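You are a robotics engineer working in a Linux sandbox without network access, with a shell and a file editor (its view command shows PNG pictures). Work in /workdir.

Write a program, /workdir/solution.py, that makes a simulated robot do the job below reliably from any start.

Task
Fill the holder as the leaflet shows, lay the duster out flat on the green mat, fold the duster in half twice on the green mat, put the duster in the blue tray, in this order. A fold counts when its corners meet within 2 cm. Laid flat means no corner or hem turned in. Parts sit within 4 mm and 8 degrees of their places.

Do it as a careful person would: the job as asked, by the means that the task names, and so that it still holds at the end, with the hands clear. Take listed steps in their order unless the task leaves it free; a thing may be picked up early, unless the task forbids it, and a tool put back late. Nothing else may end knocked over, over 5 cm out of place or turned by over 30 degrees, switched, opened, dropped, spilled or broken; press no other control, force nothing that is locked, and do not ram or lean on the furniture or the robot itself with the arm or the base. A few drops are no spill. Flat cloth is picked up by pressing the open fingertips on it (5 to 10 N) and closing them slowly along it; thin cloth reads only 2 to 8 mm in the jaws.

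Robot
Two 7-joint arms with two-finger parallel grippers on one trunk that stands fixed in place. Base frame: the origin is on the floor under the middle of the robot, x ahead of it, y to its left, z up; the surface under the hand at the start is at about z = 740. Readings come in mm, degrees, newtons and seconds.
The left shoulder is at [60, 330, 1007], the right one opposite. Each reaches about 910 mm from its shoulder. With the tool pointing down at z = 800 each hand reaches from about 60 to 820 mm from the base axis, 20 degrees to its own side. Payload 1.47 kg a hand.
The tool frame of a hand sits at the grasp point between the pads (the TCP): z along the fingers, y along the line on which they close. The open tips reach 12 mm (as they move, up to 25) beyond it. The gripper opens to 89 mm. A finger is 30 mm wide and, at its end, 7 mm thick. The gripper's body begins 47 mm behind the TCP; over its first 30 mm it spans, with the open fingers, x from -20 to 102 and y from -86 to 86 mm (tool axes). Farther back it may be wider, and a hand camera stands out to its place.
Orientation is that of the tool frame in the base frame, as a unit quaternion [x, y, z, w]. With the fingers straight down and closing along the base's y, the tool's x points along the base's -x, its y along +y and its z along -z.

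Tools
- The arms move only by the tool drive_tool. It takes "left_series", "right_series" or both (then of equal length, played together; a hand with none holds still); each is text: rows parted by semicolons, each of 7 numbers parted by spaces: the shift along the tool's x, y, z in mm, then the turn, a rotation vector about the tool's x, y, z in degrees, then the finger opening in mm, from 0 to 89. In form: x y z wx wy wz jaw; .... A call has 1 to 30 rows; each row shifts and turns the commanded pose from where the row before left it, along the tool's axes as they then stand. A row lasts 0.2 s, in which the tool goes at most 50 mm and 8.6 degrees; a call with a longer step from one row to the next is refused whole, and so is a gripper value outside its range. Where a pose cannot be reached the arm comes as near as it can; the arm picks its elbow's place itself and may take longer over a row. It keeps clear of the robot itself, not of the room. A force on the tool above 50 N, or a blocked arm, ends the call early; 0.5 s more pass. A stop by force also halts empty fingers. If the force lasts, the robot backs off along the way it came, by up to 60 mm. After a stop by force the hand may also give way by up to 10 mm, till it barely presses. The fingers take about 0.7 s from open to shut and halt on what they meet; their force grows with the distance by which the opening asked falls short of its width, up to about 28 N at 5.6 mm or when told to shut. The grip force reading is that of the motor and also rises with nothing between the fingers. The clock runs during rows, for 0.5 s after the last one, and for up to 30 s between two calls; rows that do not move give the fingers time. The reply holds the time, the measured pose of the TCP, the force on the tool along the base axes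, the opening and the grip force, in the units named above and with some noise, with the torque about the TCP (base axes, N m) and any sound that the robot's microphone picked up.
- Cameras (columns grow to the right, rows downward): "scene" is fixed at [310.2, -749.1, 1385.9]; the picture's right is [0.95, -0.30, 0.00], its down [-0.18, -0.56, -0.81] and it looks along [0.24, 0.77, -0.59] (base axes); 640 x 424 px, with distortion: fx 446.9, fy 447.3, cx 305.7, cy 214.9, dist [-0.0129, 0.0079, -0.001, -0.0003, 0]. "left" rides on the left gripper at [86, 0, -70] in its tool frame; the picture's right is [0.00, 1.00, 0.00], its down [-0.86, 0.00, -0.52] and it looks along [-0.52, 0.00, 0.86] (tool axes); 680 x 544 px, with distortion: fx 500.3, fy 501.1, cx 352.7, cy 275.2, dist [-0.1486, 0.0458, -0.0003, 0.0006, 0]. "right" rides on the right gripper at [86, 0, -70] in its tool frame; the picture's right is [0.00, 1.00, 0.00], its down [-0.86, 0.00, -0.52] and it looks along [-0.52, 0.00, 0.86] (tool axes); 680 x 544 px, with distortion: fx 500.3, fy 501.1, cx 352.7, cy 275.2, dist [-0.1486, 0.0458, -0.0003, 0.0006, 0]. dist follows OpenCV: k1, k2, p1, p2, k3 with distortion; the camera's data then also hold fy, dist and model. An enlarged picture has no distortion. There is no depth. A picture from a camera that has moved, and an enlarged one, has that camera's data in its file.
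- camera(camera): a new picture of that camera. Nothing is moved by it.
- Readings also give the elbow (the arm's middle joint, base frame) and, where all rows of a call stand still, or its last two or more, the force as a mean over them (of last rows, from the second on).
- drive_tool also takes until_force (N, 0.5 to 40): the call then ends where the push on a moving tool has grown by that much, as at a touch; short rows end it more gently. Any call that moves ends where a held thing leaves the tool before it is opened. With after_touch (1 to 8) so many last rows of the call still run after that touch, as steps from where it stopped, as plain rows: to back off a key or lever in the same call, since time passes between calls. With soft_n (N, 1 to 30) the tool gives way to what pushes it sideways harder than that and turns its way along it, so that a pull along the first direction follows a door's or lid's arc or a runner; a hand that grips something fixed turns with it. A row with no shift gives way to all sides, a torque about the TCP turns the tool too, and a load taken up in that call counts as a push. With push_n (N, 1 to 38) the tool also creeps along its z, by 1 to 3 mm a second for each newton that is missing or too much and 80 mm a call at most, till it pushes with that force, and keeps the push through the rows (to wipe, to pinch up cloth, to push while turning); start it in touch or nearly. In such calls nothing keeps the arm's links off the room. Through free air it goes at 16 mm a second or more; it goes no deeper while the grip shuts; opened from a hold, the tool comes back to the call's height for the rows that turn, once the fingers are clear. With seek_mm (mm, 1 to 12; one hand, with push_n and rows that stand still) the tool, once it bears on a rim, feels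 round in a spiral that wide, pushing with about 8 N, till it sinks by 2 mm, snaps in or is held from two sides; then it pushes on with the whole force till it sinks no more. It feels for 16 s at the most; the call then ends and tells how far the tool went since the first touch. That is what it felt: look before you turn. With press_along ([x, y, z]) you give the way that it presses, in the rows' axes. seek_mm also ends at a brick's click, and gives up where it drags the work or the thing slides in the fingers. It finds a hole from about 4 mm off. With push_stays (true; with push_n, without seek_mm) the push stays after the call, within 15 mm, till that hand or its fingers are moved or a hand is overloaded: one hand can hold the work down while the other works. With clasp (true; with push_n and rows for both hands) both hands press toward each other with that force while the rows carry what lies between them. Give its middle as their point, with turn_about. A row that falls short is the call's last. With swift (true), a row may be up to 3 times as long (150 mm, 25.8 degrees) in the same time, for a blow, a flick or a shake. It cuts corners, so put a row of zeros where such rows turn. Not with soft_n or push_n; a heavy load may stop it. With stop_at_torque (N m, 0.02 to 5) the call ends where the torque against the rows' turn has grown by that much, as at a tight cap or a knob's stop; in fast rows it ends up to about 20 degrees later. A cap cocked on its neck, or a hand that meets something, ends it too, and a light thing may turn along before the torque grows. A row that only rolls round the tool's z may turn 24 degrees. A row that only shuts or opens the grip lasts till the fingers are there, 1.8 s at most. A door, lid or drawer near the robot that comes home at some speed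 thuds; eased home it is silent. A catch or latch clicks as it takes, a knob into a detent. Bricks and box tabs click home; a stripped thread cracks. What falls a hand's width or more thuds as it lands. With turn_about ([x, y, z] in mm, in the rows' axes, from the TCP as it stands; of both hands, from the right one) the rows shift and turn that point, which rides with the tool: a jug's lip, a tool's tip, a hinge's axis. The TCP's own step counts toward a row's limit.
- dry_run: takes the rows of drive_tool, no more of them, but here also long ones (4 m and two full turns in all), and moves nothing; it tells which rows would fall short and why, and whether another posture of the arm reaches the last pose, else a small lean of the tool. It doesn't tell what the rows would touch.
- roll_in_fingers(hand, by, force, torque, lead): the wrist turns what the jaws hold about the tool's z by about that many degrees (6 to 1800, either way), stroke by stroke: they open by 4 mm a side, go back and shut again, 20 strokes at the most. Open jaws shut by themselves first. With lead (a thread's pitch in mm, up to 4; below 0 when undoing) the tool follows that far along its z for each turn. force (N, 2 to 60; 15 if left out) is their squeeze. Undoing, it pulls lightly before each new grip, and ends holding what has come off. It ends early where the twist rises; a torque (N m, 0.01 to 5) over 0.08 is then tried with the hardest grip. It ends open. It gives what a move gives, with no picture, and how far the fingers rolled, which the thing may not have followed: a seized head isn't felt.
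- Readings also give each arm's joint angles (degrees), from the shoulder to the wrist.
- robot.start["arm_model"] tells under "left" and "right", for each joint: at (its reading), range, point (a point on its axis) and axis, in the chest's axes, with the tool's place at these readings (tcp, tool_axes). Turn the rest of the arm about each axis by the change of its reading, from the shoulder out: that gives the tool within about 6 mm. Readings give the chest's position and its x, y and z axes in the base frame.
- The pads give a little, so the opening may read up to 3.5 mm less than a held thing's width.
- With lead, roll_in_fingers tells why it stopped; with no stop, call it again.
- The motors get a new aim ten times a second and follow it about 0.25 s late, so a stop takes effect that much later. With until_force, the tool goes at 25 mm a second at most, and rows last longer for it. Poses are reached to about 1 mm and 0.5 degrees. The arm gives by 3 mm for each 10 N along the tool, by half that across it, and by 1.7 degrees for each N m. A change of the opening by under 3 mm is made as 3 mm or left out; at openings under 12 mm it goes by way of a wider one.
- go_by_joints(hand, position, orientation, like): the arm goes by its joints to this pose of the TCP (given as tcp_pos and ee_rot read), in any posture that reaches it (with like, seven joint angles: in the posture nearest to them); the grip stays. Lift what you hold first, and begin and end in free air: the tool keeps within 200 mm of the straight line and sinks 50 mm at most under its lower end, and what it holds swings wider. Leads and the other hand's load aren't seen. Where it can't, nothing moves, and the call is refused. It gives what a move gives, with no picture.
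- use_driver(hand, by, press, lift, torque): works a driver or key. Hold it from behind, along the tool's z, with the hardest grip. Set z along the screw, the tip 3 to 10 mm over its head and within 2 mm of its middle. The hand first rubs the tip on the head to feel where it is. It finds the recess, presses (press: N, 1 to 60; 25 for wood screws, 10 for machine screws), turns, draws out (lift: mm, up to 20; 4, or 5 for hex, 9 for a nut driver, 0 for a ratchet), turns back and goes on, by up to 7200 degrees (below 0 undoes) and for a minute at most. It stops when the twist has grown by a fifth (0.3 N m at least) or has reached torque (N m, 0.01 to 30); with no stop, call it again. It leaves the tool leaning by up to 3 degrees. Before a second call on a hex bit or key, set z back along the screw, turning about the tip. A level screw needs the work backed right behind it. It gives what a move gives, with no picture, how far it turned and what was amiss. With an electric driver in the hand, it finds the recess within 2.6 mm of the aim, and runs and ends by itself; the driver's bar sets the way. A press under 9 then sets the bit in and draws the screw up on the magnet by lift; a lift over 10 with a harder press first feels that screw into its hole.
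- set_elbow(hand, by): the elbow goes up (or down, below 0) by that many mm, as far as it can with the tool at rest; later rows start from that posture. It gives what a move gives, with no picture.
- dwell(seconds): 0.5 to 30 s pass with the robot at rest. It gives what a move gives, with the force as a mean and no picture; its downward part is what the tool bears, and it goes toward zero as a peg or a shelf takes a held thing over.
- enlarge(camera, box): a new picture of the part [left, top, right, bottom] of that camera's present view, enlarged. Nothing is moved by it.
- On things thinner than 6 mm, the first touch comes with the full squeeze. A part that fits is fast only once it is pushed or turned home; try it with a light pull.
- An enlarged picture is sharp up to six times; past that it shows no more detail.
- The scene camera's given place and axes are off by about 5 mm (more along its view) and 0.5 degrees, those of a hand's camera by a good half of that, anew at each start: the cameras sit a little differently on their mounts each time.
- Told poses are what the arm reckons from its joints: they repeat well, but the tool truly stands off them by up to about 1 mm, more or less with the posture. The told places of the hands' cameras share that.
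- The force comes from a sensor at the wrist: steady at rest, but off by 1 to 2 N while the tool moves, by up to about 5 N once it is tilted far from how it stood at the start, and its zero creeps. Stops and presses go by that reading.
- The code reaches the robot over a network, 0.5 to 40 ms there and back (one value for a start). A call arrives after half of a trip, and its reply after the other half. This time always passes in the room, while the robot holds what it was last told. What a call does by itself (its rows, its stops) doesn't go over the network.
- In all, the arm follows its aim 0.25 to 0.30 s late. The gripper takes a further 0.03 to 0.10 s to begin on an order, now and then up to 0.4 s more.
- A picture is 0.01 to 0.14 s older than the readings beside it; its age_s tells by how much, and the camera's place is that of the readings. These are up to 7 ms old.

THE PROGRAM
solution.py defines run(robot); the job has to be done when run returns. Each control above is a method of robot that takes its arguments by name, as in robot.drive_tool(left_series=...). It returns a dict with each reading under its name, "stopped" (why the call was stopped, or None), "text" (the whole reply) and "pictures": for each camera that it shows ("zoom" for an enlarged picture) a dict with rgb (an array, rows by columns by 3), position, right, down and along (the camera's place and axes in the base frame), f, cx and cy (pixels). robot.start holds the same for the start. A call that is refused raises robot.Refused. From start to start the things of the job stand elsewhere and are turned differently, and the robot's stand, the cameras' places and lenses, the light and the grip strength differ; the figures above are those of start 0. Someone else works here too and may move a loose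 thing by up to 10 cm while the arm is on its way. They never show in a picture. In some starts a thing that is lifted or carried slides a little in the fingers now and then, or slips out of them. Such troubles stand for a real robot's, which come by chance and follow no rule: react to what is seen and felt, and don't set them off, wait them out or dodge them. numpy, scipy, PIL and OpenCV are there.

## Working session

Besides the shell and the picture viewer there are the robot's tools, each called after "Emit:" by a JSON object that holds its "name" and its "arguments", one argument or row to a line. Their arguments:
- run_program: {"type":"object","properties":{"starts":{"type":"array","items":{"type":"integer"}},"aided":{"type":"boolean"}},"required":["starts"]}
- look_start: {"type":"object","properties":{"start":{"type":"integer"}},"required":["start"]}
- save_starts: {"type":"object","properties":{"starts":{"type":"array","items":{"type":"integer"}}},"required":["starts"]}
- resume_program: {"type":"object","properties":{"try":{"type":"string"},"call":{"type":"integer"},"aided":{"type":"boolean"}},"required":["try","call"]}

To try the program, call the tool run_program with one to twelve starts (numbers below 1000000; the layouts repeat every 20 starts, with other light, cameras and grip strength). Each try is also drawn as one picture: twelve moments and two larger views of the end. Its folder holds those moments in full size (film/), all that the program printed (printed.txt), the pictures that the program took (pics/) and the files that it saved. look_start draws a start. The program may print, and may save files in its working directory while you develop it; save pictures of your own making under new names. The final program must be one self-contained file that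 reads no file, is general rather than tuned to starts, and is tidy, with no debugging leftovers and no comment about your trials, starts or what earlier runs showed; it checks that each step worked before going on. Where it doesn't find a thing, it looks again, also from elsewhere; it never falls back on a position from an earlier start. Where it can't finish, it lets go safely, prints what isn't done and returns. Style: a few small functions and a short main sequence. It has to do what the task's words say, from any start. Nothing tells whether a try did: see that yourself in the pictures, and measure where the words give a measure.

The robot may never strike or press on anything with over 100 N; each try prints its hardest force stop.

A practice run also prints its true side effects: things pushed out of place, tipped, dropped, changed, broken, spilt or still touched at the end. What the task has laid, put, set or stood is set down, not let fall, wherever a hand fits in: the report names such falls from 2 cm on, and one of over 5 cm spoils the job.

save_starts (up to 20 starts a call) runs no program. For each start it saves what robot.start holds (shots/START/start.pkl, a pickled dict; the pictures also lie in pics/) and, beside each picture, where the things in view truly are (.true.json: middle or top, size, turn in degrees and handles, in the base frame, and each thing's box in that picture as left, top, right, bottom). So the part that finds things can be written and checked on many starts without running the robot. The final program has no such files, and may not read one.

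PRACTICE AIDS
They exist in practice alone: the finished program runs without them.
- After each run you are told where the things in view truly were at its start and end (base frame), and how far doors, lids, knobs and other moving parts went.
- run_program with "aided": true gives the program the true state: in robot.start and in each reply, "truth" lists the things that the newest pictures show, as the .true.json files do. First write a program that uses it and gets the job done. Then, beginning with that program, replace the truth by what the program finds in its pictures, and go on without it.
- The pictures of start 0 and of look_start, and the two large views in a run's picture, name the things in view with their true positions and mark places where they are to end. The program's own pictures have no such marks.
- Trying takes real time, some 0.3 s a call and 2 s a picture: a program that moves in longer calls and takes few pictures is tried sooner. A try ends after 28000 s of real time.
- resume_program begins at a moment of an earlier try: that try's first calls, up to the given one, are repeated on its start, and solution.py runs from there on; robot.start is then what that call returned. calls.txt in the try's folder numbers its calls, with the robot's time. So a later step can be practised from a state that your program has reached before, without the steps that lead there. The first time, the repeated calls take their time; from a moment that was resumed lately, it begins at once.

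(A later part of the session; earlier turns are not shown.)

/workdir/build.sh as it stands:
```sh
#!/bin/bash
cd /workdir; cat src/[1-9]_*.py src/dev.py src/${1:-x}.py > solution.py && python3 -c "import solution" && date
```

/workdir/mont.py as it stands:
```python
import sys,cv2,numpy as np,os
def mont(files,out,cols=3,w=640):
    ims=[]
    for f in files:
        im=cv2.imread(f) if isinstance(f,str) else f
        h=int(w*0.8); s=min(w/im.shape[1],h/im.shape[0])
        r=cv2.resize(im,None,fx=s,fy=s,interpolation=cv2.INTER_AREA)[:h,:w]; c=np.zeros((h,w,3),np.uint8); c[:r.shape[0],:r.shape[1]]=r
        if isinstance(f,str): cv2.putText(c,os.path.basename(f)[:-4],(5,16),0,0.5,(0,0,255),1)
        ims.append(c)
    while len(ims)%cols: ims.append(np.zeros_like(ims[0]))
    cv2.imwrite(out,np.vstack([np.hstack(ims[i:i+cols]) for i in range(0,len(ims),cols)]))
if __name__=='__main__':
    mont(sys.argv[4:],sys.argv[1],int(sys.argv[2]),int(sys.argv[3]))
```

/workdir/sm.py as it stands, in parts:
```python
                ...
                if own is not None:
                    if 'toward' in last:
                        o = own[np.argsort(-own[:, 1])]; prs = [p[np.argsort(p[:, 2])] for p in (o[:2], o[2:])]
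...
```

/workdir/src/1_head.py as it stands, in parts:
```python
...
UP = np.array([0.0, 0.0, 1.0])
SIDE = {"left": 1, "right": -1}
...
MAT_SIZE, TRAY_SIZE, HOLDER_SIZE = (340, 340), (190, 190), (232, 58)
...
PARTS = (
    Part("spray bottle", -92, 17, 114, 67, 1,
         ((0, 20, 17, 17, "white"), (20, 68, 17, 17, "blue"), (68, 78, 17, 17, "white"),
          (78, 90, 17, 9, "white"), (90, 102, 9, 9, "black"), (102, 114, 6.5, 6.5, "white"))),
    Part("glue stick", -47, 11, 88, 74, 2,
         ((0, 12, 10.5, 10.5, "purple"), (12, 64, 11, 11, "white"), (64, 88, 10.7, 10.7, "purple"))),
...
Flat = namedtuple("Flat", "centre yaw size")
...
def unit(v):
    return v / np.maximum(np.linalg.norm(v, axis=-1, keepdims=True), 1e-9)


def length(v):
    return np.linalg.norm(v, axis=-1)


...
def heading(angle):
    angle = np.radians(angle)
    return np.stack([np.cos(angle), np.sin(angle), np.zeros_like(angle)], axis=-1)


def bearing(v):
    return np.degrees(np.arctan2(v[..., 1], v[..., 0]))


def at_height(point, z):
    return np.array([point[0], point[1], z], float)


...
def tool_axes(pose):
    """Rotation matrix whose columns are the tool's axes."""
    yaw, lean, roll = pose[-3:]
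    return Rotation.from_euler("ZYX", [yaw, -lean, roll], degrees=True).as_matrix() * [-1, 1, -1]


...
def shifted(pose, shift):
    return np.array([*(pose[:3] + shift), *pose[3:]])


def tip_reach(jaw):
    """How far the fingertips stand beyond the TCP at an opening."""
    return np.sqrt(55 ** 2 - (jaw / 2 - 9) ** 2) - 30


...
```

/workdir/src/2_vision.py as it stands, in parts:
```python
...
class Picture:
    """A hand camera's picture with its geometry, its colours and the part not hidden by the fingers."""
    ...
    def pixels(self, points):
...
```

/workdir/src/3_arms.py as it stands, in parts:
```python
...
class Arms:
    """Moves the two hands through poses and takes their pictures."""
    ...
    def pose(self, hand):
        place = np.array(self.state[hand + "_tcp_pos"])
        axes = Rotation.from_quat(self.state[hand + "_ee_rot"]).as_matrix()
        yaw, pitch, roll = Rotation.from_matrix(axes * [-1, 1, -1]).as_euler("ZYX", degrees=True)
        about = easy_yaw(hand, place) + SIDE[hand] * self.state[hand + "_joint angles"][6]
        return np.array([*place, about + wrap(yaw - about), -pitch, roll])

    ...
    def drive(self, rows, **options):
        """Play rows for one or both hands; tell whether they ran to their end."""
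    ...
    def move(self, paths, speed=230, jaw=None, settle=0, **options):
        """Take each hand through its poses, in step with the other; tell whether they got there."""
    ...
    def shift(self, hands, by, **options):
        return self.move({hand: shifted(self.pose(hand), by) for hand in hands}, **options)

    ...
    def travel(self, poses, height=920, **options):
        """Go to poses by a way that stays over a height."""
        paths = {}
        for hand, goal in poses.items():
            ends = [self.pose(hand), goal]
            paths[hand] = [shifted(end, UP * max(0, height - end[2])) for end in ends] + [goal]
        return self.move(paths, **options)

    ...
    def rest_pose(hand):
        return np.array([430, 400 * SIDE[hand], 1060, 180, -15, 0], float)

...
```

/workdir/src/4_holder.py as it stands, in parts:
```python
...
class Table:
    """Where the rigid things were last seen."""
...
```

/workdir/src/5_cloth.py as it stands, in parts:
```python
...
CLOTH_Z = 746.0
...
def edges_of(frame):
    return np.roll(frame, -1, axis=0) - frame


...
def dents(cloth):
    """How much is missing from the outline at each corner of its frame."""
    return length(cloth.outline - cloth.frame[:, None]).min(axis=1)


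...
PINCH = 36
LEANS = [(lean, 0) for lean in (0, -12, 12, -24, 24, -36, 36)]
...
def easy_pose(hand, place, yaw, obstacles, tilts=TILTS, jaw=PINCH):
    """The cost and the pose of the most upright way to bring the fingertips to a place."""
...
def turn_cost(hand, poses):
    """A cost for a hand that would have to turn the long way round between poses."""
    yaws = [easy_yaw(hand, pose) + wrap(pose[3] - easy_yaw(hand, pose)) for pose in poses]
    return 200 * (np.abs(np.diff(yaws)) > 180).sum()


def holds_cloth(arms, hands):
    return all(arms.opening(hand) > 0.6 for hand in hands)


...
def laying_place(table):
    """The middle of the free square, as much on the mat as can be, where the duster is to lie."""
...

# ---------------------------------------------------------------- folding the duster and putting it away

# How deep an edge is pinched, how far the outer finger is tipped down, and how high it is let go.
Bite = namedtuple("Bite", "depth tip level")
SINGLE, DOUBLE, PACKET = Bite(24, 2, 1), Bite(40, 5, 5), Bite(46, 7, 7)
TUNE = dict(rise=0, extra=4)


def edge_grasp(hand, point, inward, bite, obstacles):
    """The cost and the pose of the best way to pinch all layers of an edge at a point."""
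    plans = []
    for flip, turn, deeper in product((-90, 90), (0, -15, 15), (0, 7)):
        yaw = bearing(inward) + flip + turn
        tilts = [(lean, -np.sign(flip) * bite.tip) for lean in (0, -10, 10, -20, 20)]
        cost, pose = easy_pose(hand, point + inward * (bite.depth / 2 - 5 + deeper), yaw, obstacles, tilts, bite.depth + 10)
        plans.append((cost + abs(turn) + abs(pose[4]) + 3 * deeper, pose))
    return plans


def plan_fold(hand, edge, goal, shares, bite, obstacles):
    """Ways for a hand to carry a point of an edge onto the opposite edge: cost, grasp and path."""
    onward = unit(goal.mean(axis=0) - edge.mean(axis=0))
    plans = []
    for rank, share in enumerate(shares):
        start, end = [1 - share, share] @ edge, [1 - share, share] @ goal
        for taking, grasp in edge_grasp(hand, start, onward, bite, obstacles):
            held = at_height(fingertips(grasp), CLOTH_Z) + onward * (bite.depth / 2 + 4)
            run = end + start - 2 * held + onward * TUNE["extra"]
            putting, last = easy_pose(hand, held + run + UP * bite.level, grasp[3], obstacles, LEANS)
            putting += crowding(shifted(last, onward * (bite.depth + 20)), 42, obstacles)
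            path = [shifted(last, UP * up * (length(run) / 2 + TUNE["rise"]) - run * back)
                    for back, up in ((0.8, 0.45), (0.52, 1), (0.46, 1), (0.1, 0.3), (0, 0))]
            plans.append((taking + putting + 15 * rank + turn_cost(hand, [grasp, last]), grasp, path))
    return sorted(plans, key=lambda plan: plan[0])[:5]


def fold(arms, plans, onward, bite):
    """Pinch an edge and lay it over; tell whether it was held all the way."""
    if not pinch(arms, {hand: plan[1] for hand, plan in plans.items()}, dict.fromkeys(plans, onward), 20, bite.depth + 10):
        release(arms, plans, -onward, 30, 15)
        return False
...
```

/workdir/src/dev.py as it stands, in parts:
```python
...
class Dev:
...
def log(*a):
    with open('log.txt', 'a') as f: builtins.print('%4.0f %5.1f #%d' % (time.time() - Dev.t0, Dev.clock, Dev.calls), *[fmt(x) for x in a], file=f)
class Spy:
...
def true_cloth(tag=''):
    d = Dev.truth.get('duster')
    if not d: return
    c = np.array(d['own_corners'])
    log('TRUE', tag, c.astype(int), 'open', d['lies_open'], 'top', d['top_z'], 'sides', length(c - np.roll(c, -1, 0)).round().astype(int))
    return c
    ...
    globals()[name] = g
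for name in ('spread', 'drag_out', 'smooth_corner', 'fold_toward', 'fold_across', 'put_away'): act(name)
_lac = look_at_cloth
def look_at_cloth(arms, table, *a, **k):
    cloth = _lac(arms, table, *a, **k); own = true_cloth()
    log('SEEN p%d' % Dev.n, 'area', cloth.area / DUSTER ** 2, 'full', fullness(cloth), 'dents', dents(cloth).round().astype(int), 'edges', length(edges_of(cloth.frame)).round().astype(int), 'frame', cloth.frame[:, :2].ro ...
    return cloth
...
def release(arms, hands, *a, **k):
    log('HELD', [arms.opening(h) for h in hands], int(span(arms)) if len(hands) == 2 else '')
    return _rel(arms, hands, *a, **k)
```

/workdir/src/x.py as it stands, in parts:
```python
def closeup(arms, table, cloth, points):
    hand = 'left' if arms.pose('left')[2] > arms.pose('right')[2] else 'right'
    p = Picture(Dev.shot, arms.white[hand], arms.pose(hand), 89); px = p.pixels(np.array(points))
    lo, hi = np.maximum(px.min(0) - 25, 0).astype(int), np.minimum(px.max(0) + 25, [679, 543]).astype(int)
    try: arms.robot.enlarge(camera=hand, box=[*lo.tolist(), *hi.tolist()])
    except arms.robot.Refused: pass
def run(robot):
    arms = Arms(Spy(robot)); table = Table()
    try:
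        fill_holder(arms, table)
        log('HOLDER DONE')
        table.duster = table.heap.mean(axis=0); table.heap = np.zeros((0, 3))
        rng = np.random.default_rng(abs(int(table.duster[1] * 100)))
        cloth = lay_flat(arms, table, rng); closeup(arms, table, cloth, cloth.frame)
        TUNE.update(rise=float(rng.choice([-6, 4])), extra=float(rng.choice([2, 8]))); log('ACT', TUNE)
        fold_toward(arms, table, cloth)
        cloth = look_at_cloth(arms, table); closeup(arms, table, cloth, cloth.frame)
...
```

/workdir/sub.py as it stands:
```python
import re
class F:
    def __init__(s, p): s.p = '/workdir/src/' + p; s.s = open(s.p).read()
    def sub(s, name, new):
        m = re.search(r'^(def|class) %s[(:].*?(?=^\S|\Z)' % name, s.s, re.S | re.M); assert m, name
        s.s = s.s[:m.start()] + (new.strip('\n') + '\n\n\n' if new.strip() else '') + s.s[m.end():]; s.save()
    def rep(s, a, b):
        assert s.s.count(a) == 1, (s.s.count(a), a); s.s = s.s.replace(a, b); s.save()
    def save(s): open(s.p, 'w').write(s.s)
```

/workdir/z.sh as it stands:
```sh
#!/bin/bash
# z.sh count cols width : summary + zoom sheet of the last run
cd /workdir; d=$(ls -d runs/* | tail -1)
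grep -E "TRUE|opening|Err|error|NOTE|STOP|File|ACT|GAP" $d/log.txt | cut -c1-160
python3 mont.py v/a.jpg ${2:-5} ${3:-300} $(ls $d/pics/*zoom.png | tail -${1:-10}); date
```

View /workdir/v/a.jpg

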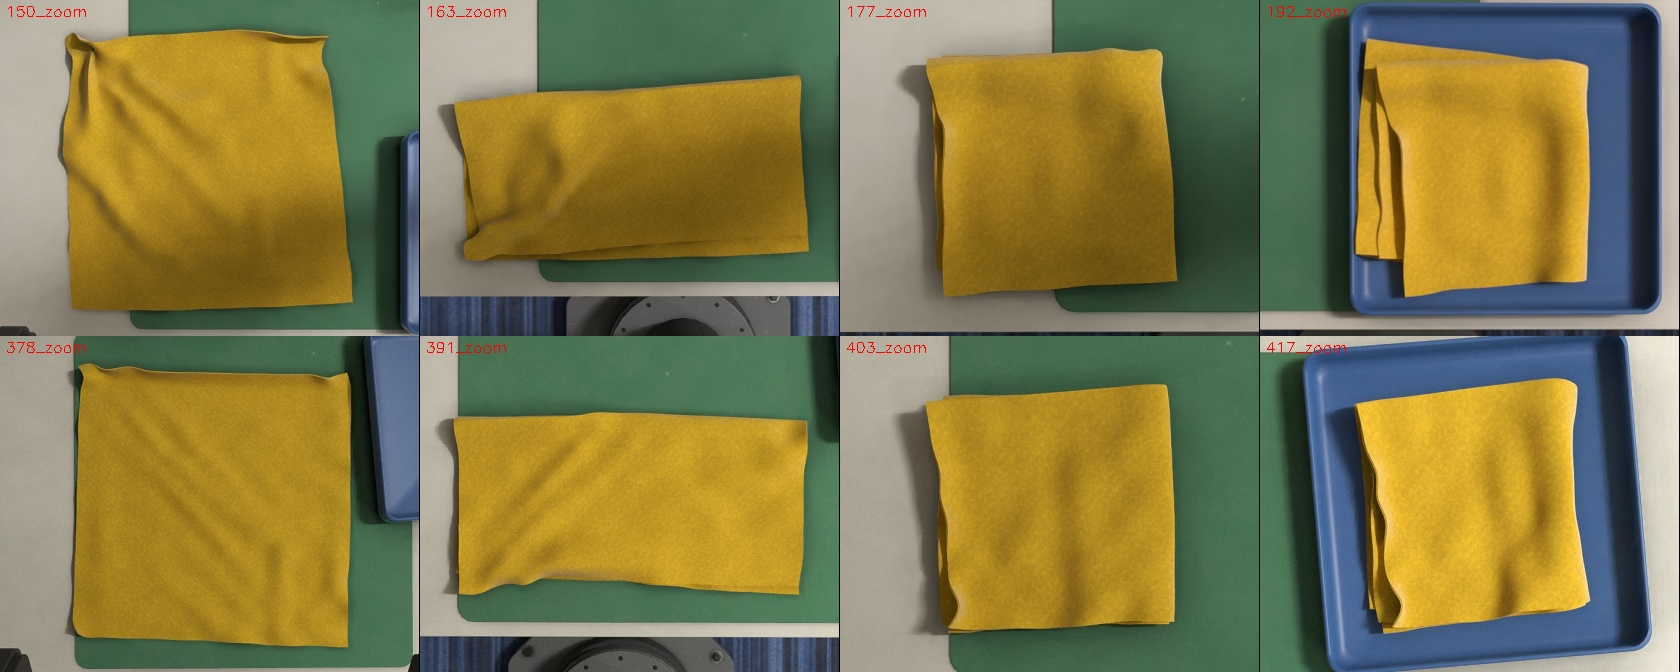

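```bash
cd /workdir && python3 - <<'EOF'
from sub import F
f=F('5_cloth.py')
k=f.s.index('# ---------------------------------------------------------------- folding the duster')
f.s=f.s[:k]+'''# ---------------------------------------------------------------- folding the duster and putting it away

TUNE = dict(jaw1=36, jaw2=64, jaw3=66, shift1=0, shift2=0)


def plan_lift(hand, point, across, goal, onward, jaw, obstacles, tip=0):
    """The cost, grasp and end pose of the best way to pinch a ridge and bring it to a goal, turning across to onward."""
    plans = []
    for flip in (-90, 90):
        tilts = [(lean, np.sign(flip) * tip) for lean, _ in LEANS]
        taking, grasp = easy_pose(hand, point, bearing(across) + flip, obstacles, tilts, jaw)
        putting, end = easy_pose(hand, goal, bearing(onward) + flip, obstacles, [(grasp[4], 0)])
        plans.append((taking + putting + abs(grasp[4]) + turn_cost(hand, [grasp, end]), hand, grasp, end))
    return min(plans, key=lambda plan: plan[0])


def lift_and_lay(arms, plans, jaw, hanging, onward, inward=0 * UP):
    """Pinch a ridge, lift it till the rest hangs free, and trail it down; tell whether it was held all the way."""
    grasps = {hand: grasp for _, hand, grasp, _ in plans}
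    if not pinch(arms, grasps, dict.fromkeys(grasps, inward), 25, jaw):
        release(arms, grasps)
        return False
    paths = {hand: [shifted(grasp, UP * (hanging + 25) + inward * hanging / 2),
                    shifted(end, UP * (hanging + 25) - onward * (hanging + 60)),
                    shifted(end, UP * 25 - onward * 40), end] for _, hand, grasp, end in plans}
    carry_down(arms, paths, 80)
    held = holds_cloth(arms, grasps)
    release(arms, grasps, onward, 30, 6)
    return held


def fold_first(arms, table, cloth):
    """Lift the duster by both ends of its middle line and lay it down halved."""
    middles, obstacles = (cloth.frame + edges_of(cloth.frame) / 2)[[0, 2]], table.obstacles()
    line, jaw = middles[0] - middles[1], TUNE["jaw1"]
    across, half = unit(np.cross(line, UP)), length(edges_of(cloth.frame))[[0, 2]].mean() / 2
    goal = laying_place(table) + [half / 2 - jaw / 2, 0, 3]
    plans = [plan_lift(hand, middle - side * 16 * unit(line) + TUNE["shift1"] * across, across,
                       goal + [0, side * (length(line) / 2 - 16), 0], heading(0), jaw, obstacles)
             for (hand, side), middle in zip(SIDE.items(), middles)]
    return max(plan[0] for plan in plans) < 170 and lift_and_lay(arms, plans, jaw, half - jaw / 2, heading(0))


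def fold_second(arms, table, cloth):
    """Lift the halved duster by its middle and lay it down quartered, with the fold to the right."""
    edges, obstacles = edges_of(cloth.frame), table.obstacles()
    long, jaw, onward = (edges[1] - edges[3]) / 2, TUNE["jaw2"], heading(-90)
    goal = laying_place(table) + onward * (length(long) / 4 - jaw / 2) + 7 * UP
    plan = min((plan_lift(hand, cloth.frame.mean(axis=0) + TUNE["shift2"] * unit(long), unit(long), goal, onward, jaw, obstacles)
                for hand in SIDE), key=lambda plan: plan[0])
    return plan[0] < 170 and lift_and_lay(arms, [plan], jaw, (length(long) - jaw) / 2, onward)


def put_away(arms, table, cloth):
    """Lift the folded duster by its fold and trail it over the rim into the tray."""
    middles, obstacles = cloth.frame + edges_of(cloth.frame) / 2, table.obstacles()
    outward, size, jaw = np.cross(unit(edges_of(cloth.frame)[2]), UP), length(middles[2] - middles[0]), TUNE["jaw3"]
    hanging, onward = size - jaw + 10, heading((table.tray.yaw + 45) % 90 - 135)
    goal = at_height(table.tray.centre, CLOTH_Z + 9) + onward * (hanging - size / 2 + 5)
    plan = min((plan_lift(hand, middles[2] - outward * (jaw / 2 - 10), outward, goal, onward, jaw, obstacles, 6)
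                for hand in SIDE), key=lambda plan: plan[0])
    table.duster = table.tray.centre
    return plan[0] < 170 and lift_and_lay(arms, [plan], jaw, hanging, onward, -outward)


'''
f.save()
f.sub('pinch','''
def press_on(arms, poses, above, jaw, force):
    """Set the fingertips down on the cloth; tell whether the hands got there."""
    overs = {hand: shifted(poses[hand], above * UP) if hand in poses else arms.rest_pose(hand) for hand in SIDE}
    if not arms.travel(overs, 900, jaw=jaw):
        return False
    arms.move({hand: shifted(pose, -16 * UP) for hand, pose in poses.items()}, speed=25, until_force=3)
    arms.drive({hand: [[0] * 6 + [jaw]] * 5 for hand in poses}, push_n=force)
    return True


def slide_fingers(arms, drifts, jaw, force):
    """Open or shut the pressing fingers slowly, while each hand drifts by a given shift."""
    rows = {}
    for hand, drift in drifts.items():
        widths = np.linspace(arms.jaws[hand], jaw, int(abs(arms.jaws[hand] - jaw) / 4.4) + 1)
        step = drift @ tool_axes(arms.pose(hand))[:, 1] / (len(widths) - 1)
        rows[hand] = [[0, step, tip_reach(a) - tip_reach(b), 0, 0, 0, b] for a, b in zip(widths, widths[1:])]
        rows[hand].append([0] * 6 + [jaw])
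        arms.jaws[hand] = jaw
    arms.drive(rows, push_n=force)


def pinch(arms, poses, inwards, above, jaw=PINCH):
    """Press the open fingertips on the cloth and close them inward; tell whether every hand holds some."""
    if not press_on(arms, poses, above, jaw, 7):
        return False
    slide_fingers(arms, {hand: inwards[hand] * 0.47 * jaw for hand in poses}, 0, 7)
    arms.move({hand: shifted(arms.pose(hand), 15 * UP + 9 * inwards[hand]) for hand in poses}, speed=60)
    return holds_cloth(arms, poses)
''')
f.sub('smooth_corner','''
def smooth_corner(arms, table, cloth, corner, dent):
    """Hold the duster down with one finger while the other one wipes a corner outward."""
    inside, obstacles = min(2 * dent + 32, 80), table.obstacles()
    jaw = inside + 8
    plans = []
    for hand, flip, turn in product(SIDE, (-90, 90), (0, -20, 20, -35, 35)):
        start = corner + unit(cloth.centre - corner) * inside
        outward = heading(bearing(corner - start) + turn)
        cost, end = easy_pose(hand, corner + outward * (jaw / 2 - inside), bearing(outward) + flip, obstacles, LEANS[:3], jaw)
        plans.append((cost + abs(turn) / 2, hand, shifted(end, -outward * jaw / 2), outward))
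    cost, hand, start, outward = min(plans, key=lambda plan: plan[0])
    if cost < 100 and press_on(arms, {hand: start}, 25, 0, 3):
        slide_fingers(arms, {hand: outward * jaw / 2}, jaw, 3)
        arms.shift([hand], 60 * UP, speed=100)
''')
f=F('dev.py')
f.rep("'fold_toward', 'fold_across'","'fold_first', 'fold_second'")
f.s+='''def closeup(arms, table, cloth, points):
    hand = 'left' if arms.pose('left')[2] > arms.pose('right')[2] else 'right'
    p = Picture(Dev.shot, arms.white[hand], arms.pose(hand), 89); px = p.pixels(np.array(points))
    lo, hi = np.maximum(px.min(0) - 25, 0).astype(int), np.minimum(px.max(0) + 25, [679, 543]).astype(int)
    try: arms.robot.enlarge(camera=hand, box=[*lo.tolist(), *hi.tolist()])
    except arms.robot.Refused: pass
def see(arms, table):
    cloth = look_at_cloth(arms, table); closeup(arms, table, cloth, cloth.frame); return cloth
def resumed(robot):
    arms = Arms(Spy(robot)); t = Table(); arms.robot.camera(camera='scene'); T = Dev.truth
    t.mat = Flat(at_height(T['green mat']['top'], 742), 0, MAT_SIZE)
    t.holder = Flat(at_height(T['wooden holder']['centre'], 768), T['wooden holder']['yaw'], HOLDER_SIZE)
    t.tray = Flat(at_height(T['blue tray']['centre'], 760), T['blue tray']['yaw'], TRAY_SIZE)
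    t.seated = set(PARTS); t.duster = np.array(T['duster']['centre']); log('HOLDER DONE')
    return arms, t
'''
f.save()
EOF
cat > src/y.py <<'EOF'
_cd = carry_down
def carry_down(arms, paths, speed):
    arms.move({h: p[:1] for h, p in paths.items()}, speed=speed); h = list(paths)[-1]
    arms.robot.enlarge(camera=h, box=[130, 120, 570, 450]); true_cloth('hang')
    _cd(arms, {h: p[1:] for h, p in paths.items()}, speed)
def run(robot):
    try:
        arms, table = resumed(robot)
        cloth = see(arms, table)
        for c, d in zip(cloth.frame, dents(cloth)): smooth_corner(arms, table, cloth, c, d)
        cloth = see(arms, table)
        for step in (fold_first, fold_second, put_away):
            step(arms, table, cloth); cloth = see(arms, table)
    except Exception:
        import traceback; log(traceback.format_exc())
    log('DONE')
EOF
sed -i "s/'toward' in last/'first' in last/" sm.py; ./build.sh y
```

```text
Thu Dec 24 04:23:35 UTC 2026
```

Emit:
{"name": "resume_program", "arguments": {
  "try": "013_start73",
  "call": 148,
  "aided": true
}}

```text
start 73: the program ran to its end; ended at 424 s after 65 calls; force stops 0; side effects: none; picture: runs/014_start73/film.png
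truly, at the start (base frame, mm): wooden holder middle [580.0, -42.0, 755.0], turned 47.0 degrees; spray bottle middle [363.0, -95.0, 799.0], turned 16.0 degrees; glue stick middle [439.0, 118.0, 786.0], turned -61.0 degrees; grease pot middle [511.0, 182.0, 766.0], turned -85.0 degrees; oil bottle middle [335.0, 90.0, 791.0], turned -101.0 degrees; nozzle tube middle [289.0, 94.0, 774.0], turned 67.0 degrees; duster middle [347.0, 359.0, 756.0], its own corners [[447.0, 404.0, 741.0], [406.0, 341.0, 767.0], [254.0, 318.0, 741.0], [267.0, 414.0, 753.0]], 24% lying open; green mat top [397.0, 52.0, 742.0], turned -90.0 degrees; blue tray top [347.0, -249.0, 744.0], turned -84.0 degrees; blue tray middle [347.0, -249.0, 751.0], turned -84.0 degrees; leaflet middle [814.0, 25.0, 873.0], turned -90.0 degrees
truly, at the end (base frame, mm): wooden holder middle [580.0, -42.0, 755.0], turned 47.0 degrees; spray bottle middle [519.0, -109.0, 809.0], turned 56.0 degrees; glue stick middle [548.0, -77.0, 795.0], turned -60.0 degrees; grease pot middle [583.0, -40.0, 775.0], turned -56.0 degrees; oil bottle middle [618.0, -1.0, 799.0], turned -71.0 degrees; nozzle tube middle [647.0, 30.0, 782.0], turned 48.0 degrees; duster middle [342.0, -236.0, 751.0], its own corners [[279.0, -173.0, 750.0], [278.0, -172.0, 749.0], [268.0, -183.0, 745.0], [305.0, -182.0, 778.0]], 25% lying open; green mat top [397.0, 52.0, 742.0], turned -90.0 degrees; blue tray top [347.0, -249.0, 744.0], turned -84.0 degrees; blue tray middle [347.0, -249.0, 751.0], turned -84.0 degrees
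```

```bash
cd /workdir && python3 sm.py 014; ./z.sh 8 4 400 | grep -E "hang|UTC"
```

```text
== 014_start73 holder 423 288.3 #2 pokes 0 seats 0 ups 0 stops 0 notes 0; end 792 423.9 #65
#4 p1 a.95/.88 f.88 d[7,9,9,9] e[243,278,268,277] own-frame[[-17,0,15],[12,-9,10],[5,6,0],[-8,8,14]] 
>smooth_corner >smooth_corner >smooth_corner #22 p2 a.98/.91 f.90 d[12,9,9,8] e[254,276,271,282] own-frame[[-22,-4,15],[12,-5,7],[4,5,0],[-10,3,14]] 
(2.8 2.4) 245>fold_first #36 p3 a.53/.50 d[1,10,7,2] e[147,285,140,275] GAP[[32,-4,16],[-4,8,3]] 
(4.1) >fold_second #50 p4 a.27/.25 d[9,9,4,2] e[142,149,140,142] GAP 41 [[-3,15,2],[17,24,5],[27,9,30]] 
(4.3) >put_away #64 p5 a.25/.25 d[7,13,4,2] e[143,140,134,136] GAP 50 [[10,11,4],[11,10,5],[37,1,33]]
 559 352.6 #30 TRUE hang [[446,241,753],[437,-28,769],[419,-20,762],[401,237,793]] open 0.13 top 897.00 sides [270,21,259,60]
 663 386.1 #44 TRUE hang [[300,86,762],[323,70,750],[296,73,772],[336,107,775]] open 0.08 top 909.00 sides [30,35,53,44]
 746 412.4 #58 TRUE hang [[310,79,750],[321,84,744],[301,52,756],[339,119,767]] open 0.10 top 892.00 sides [13,40,78,52]
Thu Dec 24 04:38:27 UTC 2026
```

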